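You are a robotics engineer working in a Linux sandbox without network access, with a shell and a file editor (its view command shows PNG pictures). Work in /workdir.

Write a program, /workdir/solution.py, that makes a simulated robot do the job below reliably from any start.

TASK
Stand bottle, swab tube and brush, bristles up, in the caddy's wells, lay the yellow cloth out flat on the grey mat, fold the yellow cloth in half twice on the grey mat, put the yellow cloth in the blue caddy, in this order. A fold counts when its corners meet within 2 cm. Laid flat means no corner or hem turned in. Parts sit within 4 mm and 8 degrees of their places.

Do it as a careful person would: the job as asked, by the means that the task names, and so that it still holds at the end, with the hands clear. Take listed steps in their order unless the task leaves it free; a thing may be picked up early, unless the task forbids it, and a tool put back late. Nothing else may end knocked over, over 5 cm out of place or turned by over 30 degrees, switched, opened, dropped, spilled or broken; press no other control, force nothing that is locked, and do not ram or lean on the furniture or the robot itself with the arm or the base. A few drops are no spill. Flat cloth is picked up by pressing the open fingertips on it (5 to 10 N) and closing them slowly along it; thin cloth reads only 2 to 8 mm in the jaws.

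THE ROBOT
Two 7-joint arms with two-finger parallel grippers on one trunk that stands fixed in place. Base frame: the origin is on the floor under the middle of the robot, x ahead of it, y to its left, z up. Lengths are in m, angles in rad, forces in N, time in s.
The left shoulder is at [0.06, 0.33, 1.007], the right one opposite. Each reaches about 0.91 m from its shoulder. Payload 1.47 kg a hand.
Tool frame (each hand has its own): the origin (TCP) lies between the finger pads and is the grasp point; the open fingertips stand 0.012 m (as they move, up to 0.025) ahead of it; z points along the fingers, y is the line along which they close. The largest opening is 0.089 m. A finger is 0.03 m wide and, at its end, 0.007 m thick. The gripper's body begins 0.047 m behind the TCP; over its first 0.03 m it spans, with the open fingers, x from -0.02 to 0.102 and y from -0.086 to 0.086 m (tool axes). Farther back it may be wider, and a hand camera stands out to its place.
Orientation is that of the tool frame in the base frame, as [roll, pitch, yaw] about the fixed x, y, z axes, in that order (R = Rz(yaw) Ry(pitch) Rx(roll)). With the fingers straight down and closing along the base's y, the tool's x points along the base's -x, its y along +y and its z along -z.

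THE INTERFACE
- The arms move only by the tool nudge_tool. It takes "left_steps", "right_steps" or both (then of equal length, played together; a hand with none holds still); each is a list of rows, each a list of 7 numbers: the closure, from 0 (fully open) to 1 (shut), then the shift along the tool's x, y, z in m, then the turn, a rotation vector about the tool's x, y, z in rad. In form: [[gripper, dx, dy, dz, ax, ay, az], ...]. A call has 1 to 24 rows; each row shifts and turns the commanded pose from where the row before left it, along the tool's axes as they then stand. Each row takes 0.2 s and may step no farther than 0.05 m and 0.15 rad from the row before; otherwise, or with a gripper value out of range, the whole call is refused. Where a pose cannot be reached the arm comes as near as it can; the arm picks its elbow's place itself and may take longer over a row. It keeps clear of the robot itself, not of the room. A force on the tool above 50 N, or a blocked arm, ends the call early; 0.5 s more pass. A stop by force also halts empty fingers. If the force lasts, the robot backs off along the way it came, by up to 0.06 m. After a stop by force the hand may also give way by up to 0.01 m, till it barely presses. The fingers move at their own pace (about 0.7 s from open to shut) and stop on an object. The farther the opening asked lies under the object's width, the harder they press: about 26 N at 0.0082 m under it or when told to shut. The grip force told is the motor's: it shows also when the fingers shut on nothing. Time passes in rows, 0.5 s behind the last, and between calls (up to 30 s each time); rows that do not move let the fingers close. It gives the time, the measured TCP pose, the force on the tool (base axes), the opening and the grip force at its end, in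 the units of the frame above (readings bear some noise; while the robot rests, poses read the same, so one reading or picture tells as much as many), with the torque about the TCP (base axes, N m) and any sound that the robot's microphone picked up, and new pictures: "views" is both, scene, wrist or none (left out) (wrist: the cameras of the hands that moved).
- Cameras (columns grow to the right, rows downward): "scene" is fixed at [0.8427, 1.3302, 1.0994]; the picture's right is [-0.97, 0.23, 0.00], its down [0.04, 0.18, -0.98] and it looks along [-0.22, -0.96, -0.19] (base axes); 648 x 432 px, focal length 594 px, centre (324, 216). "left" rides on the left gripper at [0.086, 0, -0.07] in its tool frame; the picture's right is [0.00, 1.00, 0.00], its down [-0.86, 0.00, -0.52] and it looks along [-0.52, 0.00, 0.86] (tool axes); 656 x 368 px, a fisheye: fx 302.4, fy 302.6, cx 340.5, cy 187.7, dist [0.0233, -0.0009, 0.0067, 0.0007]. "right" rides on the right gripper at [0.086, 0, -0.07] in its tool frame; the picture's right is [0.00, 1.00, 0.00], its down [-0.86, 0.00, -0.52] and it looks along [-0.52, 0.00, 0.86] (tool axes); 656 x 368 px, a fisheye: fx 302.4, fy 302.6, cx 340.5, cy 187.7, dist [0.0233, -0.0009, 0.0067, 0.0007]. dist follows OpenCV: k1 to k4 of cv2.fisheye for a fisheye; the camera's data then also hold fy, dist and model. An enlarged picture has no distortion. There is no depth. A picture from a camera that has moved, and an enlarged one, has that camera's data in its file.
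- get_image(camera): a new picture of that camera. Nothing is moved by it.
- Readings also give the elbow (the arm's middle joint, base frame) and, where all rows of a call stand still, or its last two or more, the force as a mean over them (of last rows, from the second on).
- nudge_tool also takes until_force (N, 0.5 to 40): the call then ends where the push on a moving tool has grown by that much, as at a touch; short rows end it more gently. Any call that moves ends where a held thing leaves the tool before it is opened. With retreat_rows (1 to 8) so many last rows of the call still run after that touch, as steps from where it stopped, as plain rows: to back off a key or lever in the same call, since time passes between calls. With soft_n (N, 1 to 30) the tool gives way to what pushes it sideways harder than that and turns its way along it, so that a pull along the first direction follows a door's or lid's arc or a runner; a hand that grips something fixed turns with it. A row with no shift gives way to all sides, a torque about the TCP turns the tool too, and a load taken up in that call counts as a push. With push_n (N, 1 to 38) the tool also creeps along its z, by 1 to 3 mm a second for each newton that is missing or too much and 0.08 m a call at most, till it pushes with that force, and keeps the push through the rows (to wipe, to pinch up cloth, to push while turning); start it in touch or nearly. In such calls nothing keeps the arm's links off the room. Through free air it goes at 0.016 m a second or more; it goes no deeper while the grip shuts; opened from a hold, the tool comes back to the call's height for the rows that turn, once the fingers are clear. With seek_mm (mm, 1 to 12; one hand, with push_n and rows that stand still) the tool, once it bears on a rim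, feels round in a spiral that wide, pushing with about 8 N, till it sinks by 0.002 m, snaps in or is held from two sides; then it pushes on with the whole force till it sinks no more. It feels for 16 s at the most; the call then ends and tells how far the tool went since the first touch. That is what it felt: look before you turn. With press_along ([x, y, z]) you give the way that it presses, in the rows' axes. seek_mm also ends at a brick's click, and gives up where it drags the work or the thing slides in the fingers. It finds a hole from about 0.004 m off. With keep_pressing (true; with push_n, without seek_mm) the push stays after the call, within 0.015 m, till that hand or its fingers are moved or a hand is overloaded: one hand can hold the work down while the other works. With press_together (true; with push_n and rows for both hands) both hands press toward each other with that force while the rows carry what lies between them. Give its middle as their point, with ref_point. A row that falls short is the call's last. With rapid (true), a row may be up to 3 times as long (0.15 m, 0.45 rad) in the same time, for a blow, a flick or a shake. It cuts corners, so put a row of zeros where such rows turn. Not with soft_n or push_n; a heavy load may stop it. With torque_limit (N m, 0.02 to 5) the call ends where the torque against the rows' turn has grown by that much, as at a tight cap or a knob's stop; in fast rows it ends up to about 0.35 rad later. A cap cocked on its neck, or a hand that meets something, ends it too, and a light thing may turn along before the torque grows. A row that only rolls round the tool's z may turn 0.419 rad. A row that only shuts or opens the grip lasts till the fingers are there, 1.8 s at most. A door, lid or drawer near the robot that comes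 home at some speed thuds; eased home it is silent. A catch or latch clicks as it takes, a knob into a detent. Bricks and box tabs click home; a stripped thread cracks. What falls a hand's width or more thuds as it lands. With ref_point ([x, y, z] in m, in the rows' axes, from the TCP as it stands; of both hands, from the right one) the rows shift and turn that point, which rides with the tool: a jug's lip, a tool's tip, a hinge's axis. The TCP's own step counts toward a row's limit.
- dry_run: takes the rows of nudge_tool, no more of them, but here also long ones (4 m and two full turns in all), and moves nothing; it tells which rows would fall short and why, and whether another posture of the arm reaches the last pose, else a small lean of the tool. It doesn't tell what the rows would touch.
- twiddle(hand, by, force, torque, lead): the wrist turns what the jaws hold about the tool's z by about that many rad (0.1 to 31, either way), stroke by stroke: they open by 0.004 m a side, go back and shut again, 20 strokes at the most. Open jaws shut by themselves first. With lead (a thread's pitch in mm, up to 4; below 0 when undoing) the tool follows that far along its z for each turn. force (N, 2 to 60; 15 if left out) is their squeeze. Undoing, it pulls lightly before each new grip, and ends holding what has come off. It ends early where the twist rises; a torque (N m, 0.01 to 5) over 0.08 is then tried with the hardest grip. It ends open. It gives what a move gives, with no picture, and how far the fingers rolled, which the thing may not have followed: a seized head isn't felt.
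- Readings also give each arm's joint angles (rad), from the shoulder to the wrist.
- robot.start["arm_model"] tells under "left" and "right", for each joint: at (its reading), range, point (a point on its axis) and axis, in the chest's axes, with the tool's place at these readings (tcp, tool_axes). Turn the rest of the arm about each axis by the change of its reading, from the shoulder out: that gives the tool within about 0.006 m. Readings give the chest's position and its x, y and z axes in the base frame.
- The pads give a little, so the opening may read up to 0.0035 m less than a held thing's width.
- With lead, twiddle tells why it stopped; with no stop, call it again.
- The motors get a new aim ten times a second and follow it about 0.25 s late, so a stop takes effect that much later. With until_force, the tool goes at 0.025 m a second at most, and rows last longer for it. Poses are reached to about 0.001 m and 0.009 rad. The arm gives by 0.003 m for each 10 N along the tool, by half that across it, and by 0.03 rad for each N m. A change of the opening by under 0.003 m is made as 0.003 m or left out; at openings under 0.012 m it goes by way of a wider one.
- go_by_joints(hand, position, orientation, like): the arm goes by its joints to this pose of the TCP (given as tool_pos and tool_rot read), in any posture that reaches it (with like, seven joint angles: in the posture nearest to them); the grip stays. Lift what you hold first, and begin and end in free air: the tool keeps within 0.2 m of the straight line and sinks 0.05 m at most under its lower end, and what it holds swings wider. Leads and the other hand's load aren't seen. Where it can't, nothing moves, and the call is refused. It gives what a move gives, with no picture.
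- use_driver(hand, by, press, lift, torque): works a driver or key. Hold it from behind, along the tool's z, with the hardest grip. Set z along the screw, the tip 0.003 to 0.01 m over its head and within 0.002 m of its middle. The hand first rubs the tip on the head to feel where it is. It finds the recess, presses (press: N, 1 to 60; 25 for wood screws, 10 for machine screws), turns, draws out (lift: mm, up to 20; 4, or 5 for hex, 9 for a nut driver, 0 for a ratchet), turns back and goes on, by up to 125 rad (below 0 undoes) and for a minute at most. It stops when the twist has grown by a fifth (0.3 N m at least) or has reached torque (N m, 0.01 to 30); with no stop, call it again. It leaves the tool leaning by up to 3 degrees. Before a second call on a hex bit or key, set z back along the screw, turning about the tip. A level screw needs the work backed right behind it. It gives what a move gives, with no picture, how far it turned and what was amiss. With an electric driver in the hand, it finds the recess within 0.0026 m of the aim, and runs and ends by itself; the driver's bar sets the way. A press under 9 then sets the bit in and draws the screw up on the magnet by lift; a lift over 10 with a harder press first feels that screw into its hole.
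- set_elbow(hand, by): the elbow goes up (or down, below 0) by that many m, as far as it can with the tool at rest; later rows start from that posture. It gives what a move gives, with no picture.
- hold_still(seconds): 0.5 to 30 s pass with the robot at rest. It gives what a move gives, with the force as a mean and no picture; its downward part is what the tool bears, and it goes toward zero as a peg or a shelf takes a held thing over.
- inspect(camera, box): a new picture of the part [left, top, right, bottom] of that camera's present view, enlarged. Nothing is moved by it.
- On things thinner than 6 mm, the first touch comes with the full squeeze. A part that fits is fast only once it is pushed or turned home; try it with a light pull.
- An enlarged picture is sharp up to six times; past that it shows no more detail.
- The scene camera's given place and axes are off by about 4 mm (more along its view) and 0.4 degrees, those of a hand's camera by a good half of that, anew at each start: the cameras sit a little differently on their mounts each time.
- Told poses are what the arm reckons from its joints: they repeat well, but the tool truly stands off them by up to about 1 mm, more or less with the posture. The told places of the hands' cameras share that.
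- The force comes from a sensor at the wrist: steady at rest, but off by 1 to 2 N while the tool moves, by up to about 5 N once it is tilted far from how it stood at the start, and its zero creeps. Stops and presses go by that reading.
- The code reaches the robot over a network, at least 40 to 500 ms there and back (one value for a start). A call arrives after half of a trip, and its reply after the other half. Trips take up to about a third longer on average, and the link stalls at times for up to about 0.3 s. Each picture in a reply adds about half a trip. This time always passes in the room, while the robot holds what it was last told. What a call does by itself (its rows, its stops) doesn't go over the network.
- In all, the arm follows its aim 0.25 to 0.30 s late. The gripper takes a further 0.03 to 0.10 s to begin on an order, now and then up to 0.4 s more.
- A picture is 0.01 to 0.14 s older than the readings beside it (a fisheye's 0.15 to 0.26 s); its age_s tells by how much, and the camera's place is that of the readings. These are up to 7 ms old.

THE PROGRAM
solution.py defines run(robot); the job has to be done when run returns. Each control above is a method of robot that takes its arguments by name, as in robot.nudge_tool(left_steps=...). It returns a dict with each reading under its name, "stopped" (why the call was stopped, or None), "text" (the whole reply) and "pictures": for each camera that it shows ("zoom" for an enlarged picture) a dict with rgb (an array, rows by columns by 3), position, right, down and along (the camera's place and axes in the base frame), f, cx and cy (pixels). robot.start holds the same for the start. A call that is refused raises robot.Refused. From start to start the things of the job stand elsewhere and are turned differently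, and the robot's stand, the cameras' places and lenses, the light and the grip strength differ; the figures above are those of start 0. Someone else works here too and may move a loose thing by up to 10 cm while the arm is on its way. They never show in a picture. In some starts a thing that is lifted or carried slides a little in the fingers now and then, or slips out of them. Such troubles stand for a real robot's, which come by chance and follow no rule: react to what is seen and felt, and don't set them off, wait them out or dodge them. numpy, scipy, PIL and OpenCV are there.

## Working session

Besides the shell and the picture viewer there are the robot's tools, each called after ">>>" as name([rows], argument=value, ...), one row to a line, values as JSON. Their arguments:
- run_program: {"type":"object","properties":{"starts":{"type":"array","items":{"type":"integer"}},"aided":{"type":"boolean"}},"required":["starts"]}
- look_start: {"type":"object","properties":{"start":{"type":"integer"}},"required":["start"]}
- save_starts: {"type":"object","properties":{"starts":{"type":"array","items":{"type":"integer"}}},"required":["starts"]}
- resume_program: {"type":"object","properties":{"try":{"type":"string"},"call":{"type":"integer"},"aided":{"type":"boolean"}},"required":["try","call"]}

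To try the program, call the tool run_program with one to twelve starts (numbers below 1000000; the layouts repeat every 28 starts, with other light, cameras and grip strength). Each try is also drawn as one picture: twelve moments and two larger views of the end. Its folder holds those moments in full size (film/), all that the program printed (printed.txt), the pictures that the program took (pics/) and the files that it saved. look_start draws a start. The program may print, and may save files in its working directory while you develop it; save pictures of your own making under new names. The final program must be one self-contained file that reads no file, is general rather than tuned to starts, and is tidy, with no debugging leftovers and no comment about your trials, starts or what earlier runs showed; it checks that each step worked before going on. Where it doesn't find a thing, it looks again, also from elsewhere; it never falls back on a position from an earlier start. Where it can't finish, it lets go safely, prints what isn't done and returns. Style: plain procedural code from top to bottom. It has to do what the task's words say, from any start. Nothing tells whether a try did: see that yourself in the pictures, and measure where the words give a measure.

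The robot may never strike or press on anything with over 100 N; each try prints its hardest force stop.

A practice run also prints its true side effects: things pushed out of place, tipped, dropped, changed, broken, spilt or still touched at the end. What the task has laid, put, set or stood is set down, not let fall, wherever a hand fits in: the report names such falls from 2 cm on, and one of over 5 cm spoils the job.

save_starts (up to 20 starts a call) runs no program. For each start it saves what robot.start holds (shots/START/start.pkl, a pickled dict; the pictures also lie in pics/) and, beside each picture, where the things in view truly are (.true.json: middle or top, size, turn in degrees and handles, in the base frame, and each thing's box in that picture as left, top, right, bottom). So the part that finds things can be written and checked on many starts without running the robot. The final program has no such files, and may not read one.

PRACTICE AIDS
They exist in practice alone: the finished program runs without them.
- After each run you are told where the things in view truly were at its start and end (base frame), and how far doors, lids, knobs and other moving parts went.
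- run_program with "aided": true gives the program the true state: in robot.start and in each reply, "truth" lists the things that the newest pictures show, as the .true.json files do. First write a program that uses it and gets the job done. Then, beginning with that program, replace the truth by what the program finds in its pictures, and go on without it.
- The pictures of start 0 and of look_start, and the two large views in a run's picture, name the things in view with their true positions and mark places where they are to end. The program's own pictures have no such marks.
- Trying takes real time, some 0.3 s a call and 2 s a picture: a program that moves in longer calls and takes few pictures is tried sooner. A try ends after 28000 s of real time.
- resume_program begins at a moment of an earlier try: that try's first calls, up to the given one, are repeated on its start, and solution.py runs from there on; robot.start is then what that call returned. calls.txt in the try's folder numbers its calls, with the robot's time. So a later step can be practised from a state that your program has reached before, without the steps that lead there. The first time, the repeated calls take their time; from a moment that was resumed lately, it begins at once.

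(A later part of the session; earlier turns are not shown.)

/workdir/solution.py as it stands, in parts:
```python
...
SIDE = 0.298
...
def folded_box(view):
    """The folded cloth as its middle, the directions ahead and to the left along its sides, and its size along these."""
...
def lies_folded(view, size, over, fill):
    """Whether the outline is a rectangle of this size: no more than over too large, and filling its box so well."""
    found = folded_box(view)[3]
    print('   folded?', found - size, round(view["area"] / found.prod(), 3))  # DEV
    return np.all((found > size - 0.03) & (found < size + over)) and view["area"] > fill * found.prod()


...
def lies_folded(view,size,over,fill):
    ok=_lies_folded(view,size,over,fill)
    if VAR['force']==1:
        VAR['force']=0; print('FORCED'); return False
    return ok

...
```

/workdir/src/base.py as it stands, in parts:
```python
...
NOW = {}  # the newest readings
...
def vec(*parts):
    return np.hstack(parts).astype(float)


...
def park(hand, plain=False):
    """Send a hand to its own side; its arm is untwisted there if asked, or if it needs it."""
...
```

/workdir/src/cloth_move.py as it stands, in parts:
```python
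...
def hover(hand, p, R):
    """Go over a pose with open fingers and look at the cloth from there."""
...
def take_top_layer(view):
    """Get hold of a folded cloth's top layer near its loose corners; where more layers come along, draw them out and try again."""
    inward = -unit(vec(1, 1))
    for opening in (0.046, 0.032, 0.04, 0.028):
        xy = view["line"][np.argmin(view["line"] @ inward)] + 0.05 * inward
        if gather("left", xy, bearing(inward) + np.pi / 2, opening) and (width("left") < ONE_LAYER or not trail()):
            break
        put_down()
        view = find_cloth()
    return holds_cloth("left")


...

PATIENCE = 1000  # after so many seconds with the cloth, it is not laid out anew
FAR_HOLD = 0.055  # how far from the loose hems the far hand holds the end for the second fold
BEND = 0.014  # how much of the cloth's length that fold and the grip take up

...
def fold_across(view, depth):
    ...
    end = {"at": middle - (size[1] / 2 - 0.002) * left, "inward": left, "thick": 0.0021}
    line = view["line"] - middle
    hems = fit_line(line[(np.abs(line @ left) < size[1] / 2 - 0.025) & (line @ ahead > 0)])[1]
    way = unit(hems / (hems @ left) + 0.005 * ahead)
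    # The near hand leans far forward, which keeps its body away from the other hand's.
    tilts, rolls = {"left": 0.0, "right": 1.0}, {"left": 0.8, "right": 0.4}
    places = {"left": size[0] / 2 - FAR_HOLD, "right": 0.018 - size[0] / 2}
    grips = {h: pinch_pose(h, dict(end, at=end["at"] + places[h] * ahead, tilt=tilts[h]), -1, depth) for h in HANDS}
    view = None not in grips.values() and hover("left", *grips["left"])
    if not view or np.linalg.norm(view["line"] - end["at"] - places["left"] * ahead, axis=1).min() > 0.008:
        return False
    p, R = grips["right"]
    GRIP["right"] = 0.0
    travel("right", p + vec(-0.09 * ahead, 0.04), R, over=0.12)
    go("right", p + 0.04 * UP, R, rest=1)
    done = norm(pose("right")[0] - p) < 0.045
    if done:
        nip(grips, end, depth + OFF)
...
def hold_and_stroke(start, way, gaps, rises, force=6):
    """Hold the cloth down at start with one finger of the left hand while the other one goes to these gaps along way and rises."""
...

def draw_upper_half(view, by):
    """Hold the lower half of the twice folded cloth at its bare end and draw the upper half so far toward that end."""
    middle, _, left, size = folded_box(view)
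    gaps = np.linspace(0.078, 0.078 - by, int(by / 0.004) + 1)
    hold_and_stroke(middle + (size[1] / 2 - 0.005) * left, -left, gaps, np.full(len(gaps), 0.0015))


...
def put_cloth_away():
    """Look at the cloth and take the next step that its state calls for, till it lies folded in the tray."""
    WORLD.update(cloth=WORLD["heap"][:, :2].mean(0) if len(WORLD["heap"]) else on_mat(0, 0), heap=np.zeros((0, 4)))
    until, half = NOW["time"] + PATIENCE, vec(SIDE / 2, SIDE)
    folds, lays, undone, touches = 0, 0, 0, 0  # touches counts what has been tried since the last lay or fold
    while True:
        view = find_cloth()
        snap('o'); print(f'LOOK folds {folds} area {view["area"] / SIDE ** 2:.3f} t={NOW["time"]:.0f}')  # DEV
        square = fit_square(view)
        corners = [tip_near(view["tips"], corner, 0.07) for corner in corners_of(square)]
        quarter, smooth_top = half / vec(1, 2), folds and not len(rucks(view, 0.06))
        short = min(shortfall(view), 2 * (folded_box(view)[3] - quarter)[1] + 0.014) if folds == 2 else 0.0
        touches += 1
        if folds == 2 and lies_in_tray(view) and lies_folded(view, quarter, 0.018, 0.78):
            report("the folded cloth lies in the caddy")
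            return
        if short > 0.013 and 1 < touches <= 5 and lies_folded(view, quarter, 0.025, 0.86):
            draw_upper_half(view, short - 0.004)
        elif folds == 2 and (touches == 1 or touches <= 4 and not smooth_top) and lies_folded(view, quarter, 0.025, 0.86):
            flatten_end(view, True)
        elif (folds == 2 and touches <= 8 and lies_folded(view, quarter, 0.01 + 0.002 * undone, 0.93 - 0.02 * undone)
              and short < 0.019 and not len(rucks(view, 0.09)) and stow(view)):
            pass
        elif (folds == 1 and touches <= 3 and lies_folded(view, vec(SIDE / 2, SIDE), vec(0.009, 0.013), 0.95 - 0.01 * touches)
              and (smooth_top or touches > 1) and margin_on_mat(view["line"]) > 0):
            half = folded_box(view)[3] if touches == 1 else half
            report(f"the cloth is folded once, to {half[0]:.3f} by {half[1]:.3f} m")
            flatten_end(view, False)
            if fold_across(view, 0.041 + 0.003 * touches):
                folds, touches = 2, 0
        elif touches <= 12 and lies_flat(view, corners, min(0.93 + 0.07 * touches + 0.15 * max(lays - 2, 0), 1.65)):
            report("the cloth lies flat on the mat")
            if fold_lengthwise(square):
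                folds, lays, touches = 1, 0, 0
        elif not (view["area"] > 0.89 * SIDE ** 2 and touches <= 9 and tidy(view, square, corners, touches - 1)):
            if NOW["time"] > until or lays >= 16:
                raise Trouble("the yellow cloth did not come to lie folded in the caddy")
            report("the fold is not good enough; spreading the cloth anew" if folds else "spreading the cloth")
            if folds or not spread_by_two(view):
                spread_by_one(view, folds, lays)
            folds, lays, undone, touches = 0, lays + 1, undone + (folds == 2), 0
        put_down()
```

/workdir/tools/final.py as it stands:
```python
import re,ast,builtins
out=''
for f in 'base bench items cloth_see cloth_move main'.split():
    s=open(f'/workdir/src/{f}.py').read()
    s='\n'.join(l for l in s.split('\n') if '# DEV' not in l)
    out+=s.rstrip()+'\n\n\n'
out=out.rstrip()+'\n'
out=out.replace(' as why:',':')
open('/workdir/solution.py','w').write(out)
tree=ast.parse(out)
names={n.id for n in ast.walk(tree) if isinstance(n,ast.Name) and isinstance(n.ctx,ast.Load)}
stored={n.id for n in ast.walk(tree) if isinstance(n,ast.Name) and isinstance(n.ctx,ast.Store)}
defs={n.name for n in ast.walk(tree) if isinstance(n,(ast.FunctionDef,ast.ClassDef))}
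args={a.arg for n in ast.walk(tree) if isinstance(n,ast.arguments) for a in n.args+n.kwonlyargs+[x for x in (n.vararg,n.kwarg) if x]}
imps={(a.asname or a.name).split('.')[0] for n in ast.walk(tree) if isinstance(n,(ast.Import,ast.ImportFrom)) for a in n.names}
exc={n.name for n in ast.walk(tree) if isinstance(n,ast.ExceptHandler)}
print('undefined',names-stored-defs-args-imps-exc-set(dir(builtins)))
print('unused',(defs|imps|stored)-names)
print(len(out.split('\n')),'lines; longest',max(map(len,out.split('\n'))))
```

```bash
cd /workdir && cp src/cloth_move.py src/old_cloth_move14.py && python3 - <<'E'
p='src/cloth_move.py'
s=open(p).read()
def rep(a,b):
    global s
    assert s.count(a)==1,(a,s.count(a))
    s=s.replace(a,b)
rep('''PATIENCE = 1000  # after so many seconds with the cloth, it is not laid out anew''','''PATIENCE = 1700  # so many seconds into the job, the cloth is no longer laid out anew''')
rep('BEND = 0.014 ','BEND = 0.011 ')
rep('''    for opening in (0.046, 0.032, 0.04, 0.028):
        xy = view["line"][np.argmin(view["line"] @ inward)] + 0.05 * inward''','''    for opening, inset in ((0.046, 0.05), (0.034, 0.05), (0.042, 0.075), (0.036, 0.1)):
        xy = view["line"][np.argmin(view["line"] @ inward)] + inset * inward''')
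rep('''    view = None not in grips.values() and hover("left", *grips["left"])
''','''    park("right", plain=True)
    view = None not in grips.values() and hover("left", *grips["left"])
''')
rep('''def draw_upper_half(view, by):
    """Hold the lower half of the twice folded cloth at its bare end and draw the upper half so far toward that end."""
    middle, _, left, size = folded_box(view)
    gaps = np.linspace(0.078, 0.078 - by, int(by / 0.004) + 1)
    hold_and_stroke(middle + (size[1] / 2 - 0.005) * left, -left, gaps, np.full(len(gaps), 0.0015))''','''def draw_upper_half(view, by, rise):
    """Hold the lower half of the twice folded cloth at its bare end and draw the upper half so far toward that end."""
    middle, ahead, left, size = folded_box(view)
    gaps = np.linspace(0.078, 0.078 - by, int(by / 0.004) + 1)
    hold_and_stroke(middle + 0.02 * ahead + (size[1] / 2 - 0.007) * left, -left, gaps, np.full(len(gaps), rise))''')
rep('''    until, half = NOW["time"] + PATIENCE, vec(SIDE / 2, SIDE)
    folds, lays, undone, touches = 0, 0, 0, 0  # touches counts what has been tried since the last lay or fold
''','''    half = vec(SIDE / 2, SIDE)
    folds, lays, undone, pulls, touches = 0, 0, 0, 0, 0  # touches counts what has been tried since the last lay or fold
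''')
rep('''        if short > 0.013 and 1 < touches <= 5 and lies_folded(view, quarter, 0.025, 0.86):
            draw_upper_half(view, short - 0.004)
        elif folds == 2 and (touches == 1 or touches <= 4 and not smooth_top) and lies_folded(view, quarter, 0.025, 0.86):''','''        if short > 0.013 and touches > 1 and pulls < 2 and lies_folded(view, quarter, 0.025, 0.86):
            draw_upper_half(view, short - 0.004, 0.004 - 0.001 * pulls)
            pulls += 1
        elif folds == 2 and (touches == 1 or touches <= 4 + pulls and not smooth_top) and lies_folded(view, quarter, 0.025, 0.86):''')
rep('''        elif (folds == 2 and touches <= 8 and''','''        elif (folds == 2 and touches <= 8 + pulls and''')
rep('''                folds, touches = 2, 0
''','''                folds, pulls, touches = 2, 0, 0
''')
rep('''NOW["time"] > until or''','''NOW["time"] > PATIENCE or''')
open(p,'w').write(s)
E
python3 tools/final.py; grep -nE "truth|pickle|DEV|snap\(|show\(|\bcl\(" solution.py; awk 'length>140' solution.py | head; wc -l solution.py; grep -n -A16 "^def unwind" src/base.py; python3 -m py_compile solution.py && echo ok; grep -n "print(" solution.py
```

```text
undefined set()
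unused {'_'}
1855 lines; longest 140
1854 solution.py
175:def unwind(hand, p, R, wrist=None):
176-    """Go to a pose by the joints, the elbow up and the wrist's joints near the given angles, or else untwisted."""
177-    like = [-SIGN[hand] * outward(hand, p), 0.1, 0.0, 2.0, *(wrist or (0.0, 0.8, SIGN[hand] * twist(hand, p, R)))]
178-    try:
179-        call("go_by_joints", hand=hand, position=p.tolist(), orientation=Rot.from_matrix(R).as_euler("xyz").tolist(), like=like)
180-    except RIG["robot"].Refused as why:
181-        print('   refused', why)  # DEV
182-        go(hand, p, R)
183-
184-
185-def travel(hand, p, R, over=0.17, **options):
186-    """Go to a pose by a way that keeps the TCP so far over the bench between its ends."""
187-    p0, R0 = pose(hand)
188-    z = WORLD["table"] + over
189-    way = [(within_reach(hand, vec(p0[:2], z), R0), R0)] if p0[2] < z - 0.005 else []
190-    high = within_reach(hand, vec(p[:2], max(p[2], z)), R)
191-    last = [(p, R)] if norm(p - high) > 0.001 else []
ok
104:    print(f"{NOW['time']:5.0f} s: {text}")
1854:    print("Not put away: " + ", ".join(left_over) if left_over else "All is in the caddy.")
```

>>> run_program(starts=[1013,1014,1015,1016,1017,1018,1019,1020,1021,1022,1023,1024])

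```text
start 1013: the program ran to its end; ended at 695 s after 332 calls; force stops 0; side effects: none; picture: runs/093_start1013/film.png
truly, at the start (base frame, m): flux cleaner bottle middle [0.588, 0.319, 0.79], turned -92.0 degrees; swab tube middle [0.53, 0.367, 0.784], turned 91.0 degrees; flux brush middle [0.529, 0.479, 0.747], turned 174.0 degrees; yellow cloth middle [0.767, 0.403, 0.759], its own corners [[0.784, 0.443, 0.741], [0.841, 0.381, 0.757], [0.837, 0.345, 0.767], [0.653, 0.42, 0.741]], 29% lying open; grey mat top [0.71, 0.08, 0.742], turned -90.0 degrees; blue caddy top [0.647, -0.24, 0.744], turned -90.0 degrees
truly, at the end (base frame, m): flux cleaner bottle middle [0.783, -0.178, 0.794], turned -151.0 degrees; swab tube middle [0.782, -0.247, 0.788], turned 39.0 degrees; flux brush middle [0.783, -0.306, 0.808], turned -42.0 degrees; yellow cloth middle [0.635, -0.245, 0.749], its own corners [[0.694, -0.165, 0.754], [0.695, -0.166, 0.759], [0.694, -0.17, 0.758], [0.693, -0.166, 0.752]], 26% lying open; grey mat top [0.71, 0.08, 0.742], turned -90.0 degrees; blue caddy top [0.647, -0.239, 0.744], turned -90.0 degrees; blue caddy middle [0.675, -0.239, 0.76], turned -90.0 degrees
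  129 s: the bottle stands in its well
  193 s: the swab tube stands in its well
  270 s: the brush stands in its well
  272 s: spreading the cloth
  480 s: the cloth lies flat on the mat
  544 s: the cloth is folded once, to 0.152 by 0.300 m
  651 s: the cloth is folded twice, to 0.153 by 0.149 m
  680 s: the folded cloth lies in the caddy
All is in the caddy.

start 1014: the program ran to its end; ended at 881 s after 441 calls; force stops 0; side effects: none; picture: runs/093_start1014/film.png
truly, at the start (base frame, m): flux cleaner bottle middle [0.6, 0.321, 0.79], turned -101.0 degrees; swab tube middle [0.674, 0.505, 0.784], turned -75.0 degrees; flux brush middle [0.53, 0.484, 0.747], turned -177.0 degrees; yellow cloth middle [0.791, 0.406, 0.759], its own corners [[0.809, 0.438, 0.741], [0.877, 0.341, 0.745], [0.849, 0.335, 0.763], [0.659, 0.466, 0.741]], 32% lying open; grey mat top [0.71, 0.08, 0.742], turned -90.0 degrees; blue caddy top [0.647, -0.24, 0.744], turned -90.0 degrees; blue caddy middle [0.675, -0.24, 0.76], turned -90.0 degrees
truly, at the end (base frame, m): flux cleaner bottle middle [0.782, -0.178, 0.794], turned -143.0 degrees; swab tube middle [0.783, -0.247, 0.788], turned -153.0 degrees; flux brush middle [0.783, -0.306, 0.808], turned 108.0 degrees; yellow cloth middle [0.636, -0.245, 0.749], its own corners [[0.702, -0.166, 0.753], [0.693, -0.168, 0.758], [0.692, -0.175, 0.76], [0.701, -0.167, 0.745]], 26% lying open; grey mat top [0.71, 0.08, 0.742], turned -90.0 degrees; blue caddy top [0.647, -0.239, 0.744], turned -90.0 degrees; blue caddy middle [0.675, -0.239, 0.76], turned -90.0 degrees
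   94 s: the bottle stands in its well
  151 s: the swab tube stands in its well
  252 s: the brush stands in its well
  254 s: spreading the cloth
  341 s: spreading the cloth
  666 s: the cloth lies flat on the mat
  727 s: the cloth is folded once, to 0.148 by 0.300 m
  832 s: the cloth is folded twice, to 0.152 by 0.150 m
  867 s: the folded cloth lies in the caddy
All is in the caddy.

start 1015: the program ran to its end; ended at 1706 s after 797 calls; force stops 1, the hardest at 50 N; side effects: none; picture: runs/093_start1015/film.png
truly, at the start (base frame, m): flux cleaner bottle middle [0.537, 0.303, 0.79], turned -100.0 degrees; swab tube middle [0.56, 0.393, 0.784], turned -103.0 degrees; flux brush middle [0.549, 0.502, 0.747], turned 166.0 degrees; yellow cloth middle [0.773, 0.41, 0.759], its own corners [[0.795, 0.468, 0.741], [0.843, 0.36, 0.741], [0.84, 0.365, 0.768], [0.649, 0.47, 0.741]], 27% lying open; grey mat top [0.71, 0.08, 0.742], turned -90.0 degrees; blue caddy top [0.647, -0.24, 0.744], turned -90.0 degrees
truly, at the end (base frame, m): flux cleaner bottle middle [0.782, -0.179, 0.794], turned -92.0 degrees; swab tube middle [0.783, -0.249, 0.788], turned -158.0 degrees; flux brush middle [0.782, -0.308, 0.808], turned -42.0 degrees; yellow cloth middle [0.734, 0.115, 0.75], its own corners [[0.727, 0.255, 0.743], [0.673, 0.102, 0.744], [0.776, 0.001, 0.743], [0.632, 0.072, 0.767]], 43% lying open; grey mat top [0.71, 0.08, 0.742], turned -90.0 degrees; blue caddy top [0.646, -0.24, 0.744], turned -90.0 degrees; blue caddy middle [0.674, -0.24, 0.76], turned -90.0 degrees
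  214 s: the bottle stands in its well
  271 s: the swab tube stands in its well
  344 s: the brush stands in its well
  346 s: spreading the cloth
  508 s: spreading the cloth
  532 s: spreading the cloth
  676 s: spreading the cloth
  749 s: spreading the cloth
  927 s: the cloth lies flat on the mat
  985 s: the cloth is folded once, to 0.152 by 0.305 m
 1155 s: the fold is not good enough; spreading the cloth anew
 1263 s: spreading the cloth
 1416 s: spreading the cloth
 1579 s: spreading the cloth
 1703 s: stopped, because the yellow cloth did not come to lie folded in the caddy
Not put away: yellow cloth

start 1016: the program ran to its end; ended at 743 s after 350 calls; force stops 0; side effects: kit brush on the floor; picture: runs/093_start1016/film.png
truly, at the start (base frame, m): flux cleaner bottle middle [0.679, 0.583, 0.79], turned -114.0 degrees; swab tube middle [0.56, 0.33, 0.784], turned -42.0 degrees; flux brush middle [0.547, 0.489, 0.747], turned -162.0 degrees; yellow cloth middle [0.743, 0.467, 0.757], its own corners [[0.761, 0.498, 0.741], [0.82, 0.436, 0.741], [0.807, 0.422, 0.772], [0.604, 0.513, 0.741]], 30% lying open; grey mat top [0.71, 0.13, 0.742], turned -90.0 degrees; blue caddy top [0.647, -0.19, 0.744], turned -90.0 degrees; blue caddy middle [0.675, -0.19, 0.76], turned -90.0 degrees
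truly, at the end (base frame, m): flux cleaner bottle middle [0.783, -0.129, 0.794], turned -173.0 degrees; swab tube middle [0.783, -0.198, 0.788], turned -87.0 degrees; flux brush middle [0.618, -0.401, 0.008], turned 70.0 degrees; yellow cloth middle [0.743, 0.467, 0.757], its own corners [[0.761, 0.498, 0.741], [0.82, 0.436, 0.741], [0.807, 0.422, 0.772], [0.604, 0.513, 0.741]], 30% lying open; grey mat top [0.71, 0.13, 0.742], turned -90.0 degrees; blue caddy top [0.647, -0.19, 0.744], turned -90.0 degrees; blue caddy middle [0.675, -0.19, 0.76], turned -90.0 degrees
  103 s: the bottle stands in its well
  163 s: the swab tube stands in its well
  740 s: stopped, because the brush did not go into its well
Not put away: brush, yellow cloth

start 1017: the program ran to its end; ended at 760 s after 367 calls; force stops 0; side effects: none; picture: runs/093_start1017/film.png
truly, at the start (base frame, m): flux cleaner bottle middle [0.569, 0.391, 0.79], turned -27.0 degrees; swab tube middle [0.647, 0.572, 0.784], turned 139.0 degrees; flux brush middle [0.547, 0.562, 0.747], turned 166.0 degrees; yellow cloth middle [0.757, 0.437, 0.757], its own corners [[0.787, 0.457, 0.741], [0.84, 0.391, 0.741], [0.821, 0.367, 0.744], [0.612, 0.475, 0.741]], 32% lying open; grey mat top [0.71, 0.13, 0.742], turned -90.0 degrees; blue caddy top [0.647, -0.19, 0.744], turned -90.0 degrees; blue caddy middle [0.675, -0.19, 0.76], turned -90.0 degrees
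truly, at the end (base frame, m): flux cleaner bottle middle [0.79, -0.129, 0.794], turned -58.0 degrees; swab tube middle [0.784, -0.198, 0.788], turned 74.0 degrees; flux brush middle [0.781, -0.258, 0.808], turned -39.0 degrees; yellow cloth middle [0.636, -0.181, 0.749], its own corners [[0.693, -0.101, 0.752], [0.692, -0.098, 0.754], [0.695, -0.108, 0.758], [0.693, -0.106, 0.745]], 26% lying open; grey mat top [0.71, 0.13, 0.742], turned -90.0 degrees; blue caddy top [0.649, -0.18, 0.744], turned -94.0 degrees; blue caddy middle [0.677, -0.182, 0.76], turned -94.0 degrees
  156 s: the bottle stands in its well
  216 s: the swab tube stands in its well
  366 s: the brush stands in its well
  368 s: spreading the cloth
  543 s: the cloth lies flat on the mat
  609 s: the cloth is folded once, to 0.150 by 0.303 m
  713 s: the cloth is folded twice, to 0.156 by 0.156 m
  746 s: the folded cloth lies in the caddy
All is in the caddy.

start 1018: the program ran to its end; ended at 682 s after 304 calls; force stops 0; side effects: none; picture: runs/093_start1018/film.png
truly, at the start (base frame, m): flux cleaner bottle middle [0.585, 0.326, 0.79], turned -139.0 degrees; swab tube middle [0.52, 0.325, 0.784], turned -142.0 degrees; flux brush middle [0.531, 0.466, 0.747], turned -180.0 degrees; yellow cloth middle [0.758, 0.416, 0.758], its own corners [[0.783, 0.445, 0.743], [0.829, 0.37, 0.741], [0.82, 0.353, 0.776], [0.625, 0.468, 0.741]], 31% lying open; grey mat top [0.71, 0.08, 0.742], turned -90.0 degrees; blue caddy top [0.647, -0.24, 0.744], turned -90.0 degrees
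truly, at the end (base frame, m): flux cleaner bottle middle [0.782, -0.18, 0.794], turned 177.0 degrees; swab tube middle [0.782, -0.25, 0.788], turned 171.0 degrees; flux brush middle [0.781, -0.31, 0.808], turned -42.0 degrees; yellow cloth middle [0.63, -0.245, 0.752], its own corners [[0.673, -0.158, 0.751], [0.682, -0.174, 0.755], [0.68, -0.154, 0.745], [0.677, -0.159, 0.747]], 25% lying open; grey mat top [0.71, 0.08, 0.742], turned -90.0 degrees; blue caddy top [0.646, -0.243, 0.744], turned -90.0 degrees; blue caddy middle [0.674, -0.243, 0.76], turned -90.0 degrees
  111 s: the bottle stands in its well
  178 s: the swab tube stands in its well
  261 s: the brush stands in its well
  263 s: spreading the cloth
  440 s: the cloth lies flat on the mat
  507 s: the cloth is folded once, to 0.149 by 0.299 m
  629 s: the cloth is folded twice, to 0.153 by 0.151 m
  665 s: the folded cloth lies in the caddy
All is in the caddy.

start 1019: the program ran to its end; ended at 1780 s after 775 calls; force stops 0; side effects: none; picture: runs/093_start1019/film.png
truly, at the start (base frame, m): flux cleaner bottle middle [0.548, 0.312, 0.79], turned 16.0 degrees; swab tube middle [0.701, 0.574, 0.784], turned -40.0 degrees; flux brush middle [0.544, 0.473, 0.747], turned 171.0 degrees; yellow cloth middle [0.774, 0.381, 0.759], its own corners [[0.803, 0.418, 0.741], [0.856, 0.328, 0.741], [0.83, 0.313, 0.746], [0.647, 0.42, 0.741]], 29% lying open; grey mat top [0.71, 0.08, 0.742], turned -90.0 degrees; blue caddy top [0.647, -0.24, 0.744], turned -90.0 degrees; blue caddy middle [0.675, -0.24, 0.76], turned -90.0 degrees
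truly, at the end (base frame, m): flux cleaner bottle middle [0.783, -0.178, 0.794], turned -25.0 degrees; swab tube middle [0.782, -0.248, 0.788], turned -108.0 degrees; flux brush middle [0.781, -0.308, 0.808], turned -41.0 degrees; yellow cloth middle [0.758, 0.098, 0.75], its own corners [[0.62, 0.024, 0.748], [0.75, 0.26, 0.743], [0.693, 0.08, 0.758], [0.815, 0.004, 0.743]], 53% lying open; grey mat top [0.71, 0.08, 0.742], turned -90.0 degrees; blue caddy top [0.646, -0.239, 0.744], turned -91.0 degrees; blue caddy middle [0.674, -0.239, 0.76], turned -91.0 degrees
  110 s: the bottle stands in its well
  175 s: the swab tube stands in its well
  255 s: the brush stands in its well
  257 s: spreading the cloth
  372 s: spreading the cloth
  498 s: spreading the cloth
  690 s: spreading the cloth
  848 s: spreading the cloth
  988 s: spreading the cloth
 1134 s: spreading the cloth
 1307 s: spreading the cloth
 1455 s: spreading the cloth
 1617 s: spreading the cloth
 1777 s: stopped, because the yellow cloth did not come to lie folded in the caddy
Not put away: yellow cloth

start 1020: the program ran to its end; ended at 697 s after 295 calls; force stops 0; side effects: none; picture: runs/093_start1020/film.png
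truly, at the start (base frame, m): flux cleaner bottle middle [0.53, 0.317, 0.79], turned 17.0 degrees; swab tube middle [0.594, 0.556, 0.784], turned 33.0 degrees; flux brush middle [0.556, 0.453, 0.747], turned 169.0 degrees; yellow cloth middle [0.773, 0.393, 0.757], its own corners [[0.794, 0.423, 0.741], [0.851, 0.365, 0.741], [0.825, 0.318, 0.752], [0.646, 0.465, 0.741]], 31% lying open; grey mat top [0.71, 0.08, 0.742], turned -90.0 degrees; blue caddy top [0.647, -0.24, 0.744], turned -90.0 degrees; blue caddy middle [0.675, -0.24, 0.76], turned -90.0 degrees
truly, at the end (base frame, m): flux cleaner bottle middle [0.784, -0.173, 0.794], turned -24.0 degrees; swab tube middle [0.787, -0.243, 0.788], turned -36.0 degrees; flux brush middle [0.788, -0.304, 0.808], turned -41.0 degrees; yellow cloth middle [0.635, -0.247, 0.75], its own corners [[0.674, -0.16, 0.752], [0.684, -0.157, 0.752], [0.689, -0.165, 0.756], [0.679, -0.158, 0.745]], 25% lying open; grey mat top [0.71, 0.08, 0.742], turned -90.0 degrees; blue caddy top [0.65, -0.24, 0.744], turned -88.0 degrees; blue caddy middle [0.678, -0.239, 0.76], turned -88.0 degrees
  110 s: the bottle stands in its well
  196 s: the swab tube stands in its well
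  296 s: the brush stands in its well
  300 s: spreading the cloth
  462 s: the cloth lies flat on the mat
  530 s: the cloth is folded once, to 0.153 by 0.305 m
  644 s: the cloth is folded twice, to 0.160 by 0.151 m
  681 s: the folded cloth lies in the caddy
All is in the caddy.

start 1021: the program ran to its end; ended at 199 s after 128 calls; force stops 0; side effects: none; picture: runs/093_start1021/film.png
truly, at the start (base frame, m): flux cleaner bottle middle [0.569, 0.348, 0.79], turned -158.0 degrees; swab tube middle [0.678, 0.542, 0.784], turned 126.0 degrees; flux brush middle [0.57, 0.518, 0.747], turned -179.0 degrees; yellow cloth middle [0.772, 0.382, 0.758], its own corners [[0.809, 0.399, 0.741], [0.841, 0.312, 0.741], [0.821, 0.309, 0.755], [0.645, 0.448, 0.741]], 31% lying open; grey mat top [0.71, 0.08, 0.742], turned -90.0 degrees; blue caddy top [0.647, -0.24, 0.744], turned -90.0 degrees
truly, at the end (base frame, m): flux cleaner bottle middle [0.731, -0.117, 0.783], turned 178.0 degrees; swab tube middle [0.678, 0.542, 0.784], turned 126.0 degrees; flux brush middle [0.57, 0.518, 0.747], turned -179.0 degrees; yellow cloth middle [0.772, 0.382, 0.758], its own corners [[0.809, 0.399, 0.741], [0.841, 0.312, 0.741], [0.821, 0.309, 0.755], [0.645, 0.448, 0.741]], 31% lying open; grey mat top [0.71, 0.08, 0.742], turned -90.0 degrees; blue caddy top [0.647, -0.24, 0.744], turned -90.0 degrees; blue caddy middle [0.675, -0.24, 0.76], turned -90.0 degrees
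  196 s: stopped, because the bottle did not go into its well
Not put away: bottle, swab tube, brush, yellow cloth

start 1022: the program ran to its end; ended at 660 s after 322 calls; force stops 0; side effects: none; picture: runs/093_start1022/film.png
truly, at the start (base frame, m): flux cleaner bottle middle [0.519, 0.319, 0.79], turned 158.0 degrees; swab tube middle [0.658, 0.567, 0.784], turned -93.0 degrees; flux brush middle [0.543, 0.458, 0.747], turned -168.0 degrees; yellow cloth middle [0.798, 0.386, 0.759], its own corners [[0.826, 0.408, 0.741], [0.85, 0.289, 0.741], [0.862, 0.322, 0.741], [0.657, 0.437, 0.741]], 33% lying open; grey mat top [0.71, 0.08, 0.742], turned -90.0 degrees; blue caddy top [0.647, -0.24, 0.744], turned -90.0 degrees
truly, at the end (base frame, m): flux cleaner bottle middle [0.783, -0.178, 0.794], turned 120.0 degrees; swab tube middle [0.783, -0.248, 0.788], turned 52.0 degrees; flux brush middle [0.783, -0.307, 0.808], turned -42.0 degrees; yellow cloth middle [0.64, -0.249, 0.749], its own corners [[0.703, -0.167, 0.756], [0.699, -0.176, 0.754], [0.704, -0.186, 0.755], [0.701, -0.167, 0.749]], 26% lying open; grey mat top [0.71, 0.08, 0.742], turned -90.0 degrees; blue caddy top [0.647, -0.24, 0.744], turned -90.0 degrees; blue caddy middle [0.675, -0.24, 0.76], turned -90.0 degrees
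   98 s: the bottle stands in its well
  214 s: the swab tube stands in its well
  288 s: the brush stands in its well
  290 s: spreading the cloth
  445 s: the cloth lies flat on the mat
  505 s: the cloth is folded once, to 0.153 by 0.303 m
  616 s: the cloth is folded twice, to 0.155 by 0.150 m
  647 s: the folded cloth lies in the caddy
All is in the caddy.

start 1023: the program ran to its end; ended at 668 s after 327 calls; force stops 0; side effects: none; picture: runs/093_start1023/film.png
truly, at the start (base frame, m): flux cleaner bottle middle [0.559, 0.315, 0.79], turned -172.0 degrees; swab tube middle [0.637, 0.544, 0.784], turned -3.0 degrees; flux brush middle [0.547, 0.441, 0.747], turned 171.0 degrees; yellow cloth middle [0.788, 0.373, 0.755], its own corners [[0.828, 0.393, 0.741], [0.864, 0.334, 0.758], [0.84, 0.307, 0.767], [0.66, 0.429, 0.741]], 30% lying open; grey mat top [0.71, 0.08, 0.742], turned -90.0 degrees; blue caddy top [0.647, -0.24, 0.744], turned -90.0 degrees
truly, at the end (base frame, m): flux cleaner bottle middle [0.783, -0.178, 0.794], turned 147.0 degrees; swab tube middle [0.782, -0.248, 0.788], turned -71.0 degrees; flux brush middle [0.782, -0.308, 0.808], turned -42.0 degrees; yellow cloth middle [0.637, -0.255, 0.749], its own corners [[0.701, -0.18, 0.755], [0.702, -0.181, 0.756], [0.703, -0.184, 0.757], [0.7, -0.179, 0.754]], 25% lying open; grey mat top [0.71, 0.08, 0.742], turned -90.0 degrees; blue caddy top [0.647, -0.239, 0.744], turned -90.0 degrees; blue caddy middle [0.675, -0.24, 0.76], turned -90.0 degrees
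   97 s: the bottle stands in its well
  156 s: the swab tube stands in its well
  228 s: the brush stands in its well
  230 s: spreading the cloth
  448 s: the cloth lies flat on the mat
  512 s: the cloth is folded once, to 0.153 by 0.302 m
  621 s: the cloth is folded twice, to 0.155 by 0.151 m
  652 s: the folded cloth lies in the caddy
All is in the caddy.

start 1024: the program ran to its end; ended at 772 s after 328 calls; force stops 0; side effects: none; picture: runs/093_start1024/film.png
truly, at the start (base frame, m): flux cleaner bottle middle [0.545, 0.336, 0.79], turned -172.0 degrees; swab tube middle [0.537, 0.407, 0.784], turned -26.0 degrees; flux brush middle [0.556, 0.541, 0.747], turned 168.0 degrees; yellow cloth middle [0.804, 0.421, 0.758], its own corners [[0.835, 0.461, 0.741], [0.889, 0.349, 0.741], [0.857, 0.342, 0.757], [0.671, 0.48, 0.741]], 34% lying open; grey mat top [0.71, 0.13, 0.742], turned -90.0 degrees; blue caddy top [0.647, -0.19, 0.744], turned -90.0 degrees; blue caddy middle [0.675, -0.19, 0.76], turned -90.0 degrees
truly, at the end (base frame, m): flux cleaner bottle middle [0.782, -0.129, 0.794], turned -179.0 degrees; swab tube middle [0.783, -0.199, 0.788], turned -78.0 degrees; flux brush middle [0.624, 0.07, 0.749], turned -112.0 degrees; yellow cloth middle [0.804, 0.421, 0.758], its own corners [[0.835, 0.461, 0.741], [0.889, 0.349, 0.741], [0.857, 0.342, 0.757], [0.671, 0.48, 0.741]], 34% lying open; grey mat top [0.71, 0.13, 0.742], turned -90.0 degrees; blue caddy top [0.647, -0.19, 0.744], turned -90.0 degrees; blue caddy middle [0.675, -0.19, 0.76], turned -90.0 degrees
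  108 s: the bottle stands in its well
  177 s: the swab tube stands in its well
  768 s: stopped, because the brush did not go into its well
Not put away: brush, yellow cloth
```

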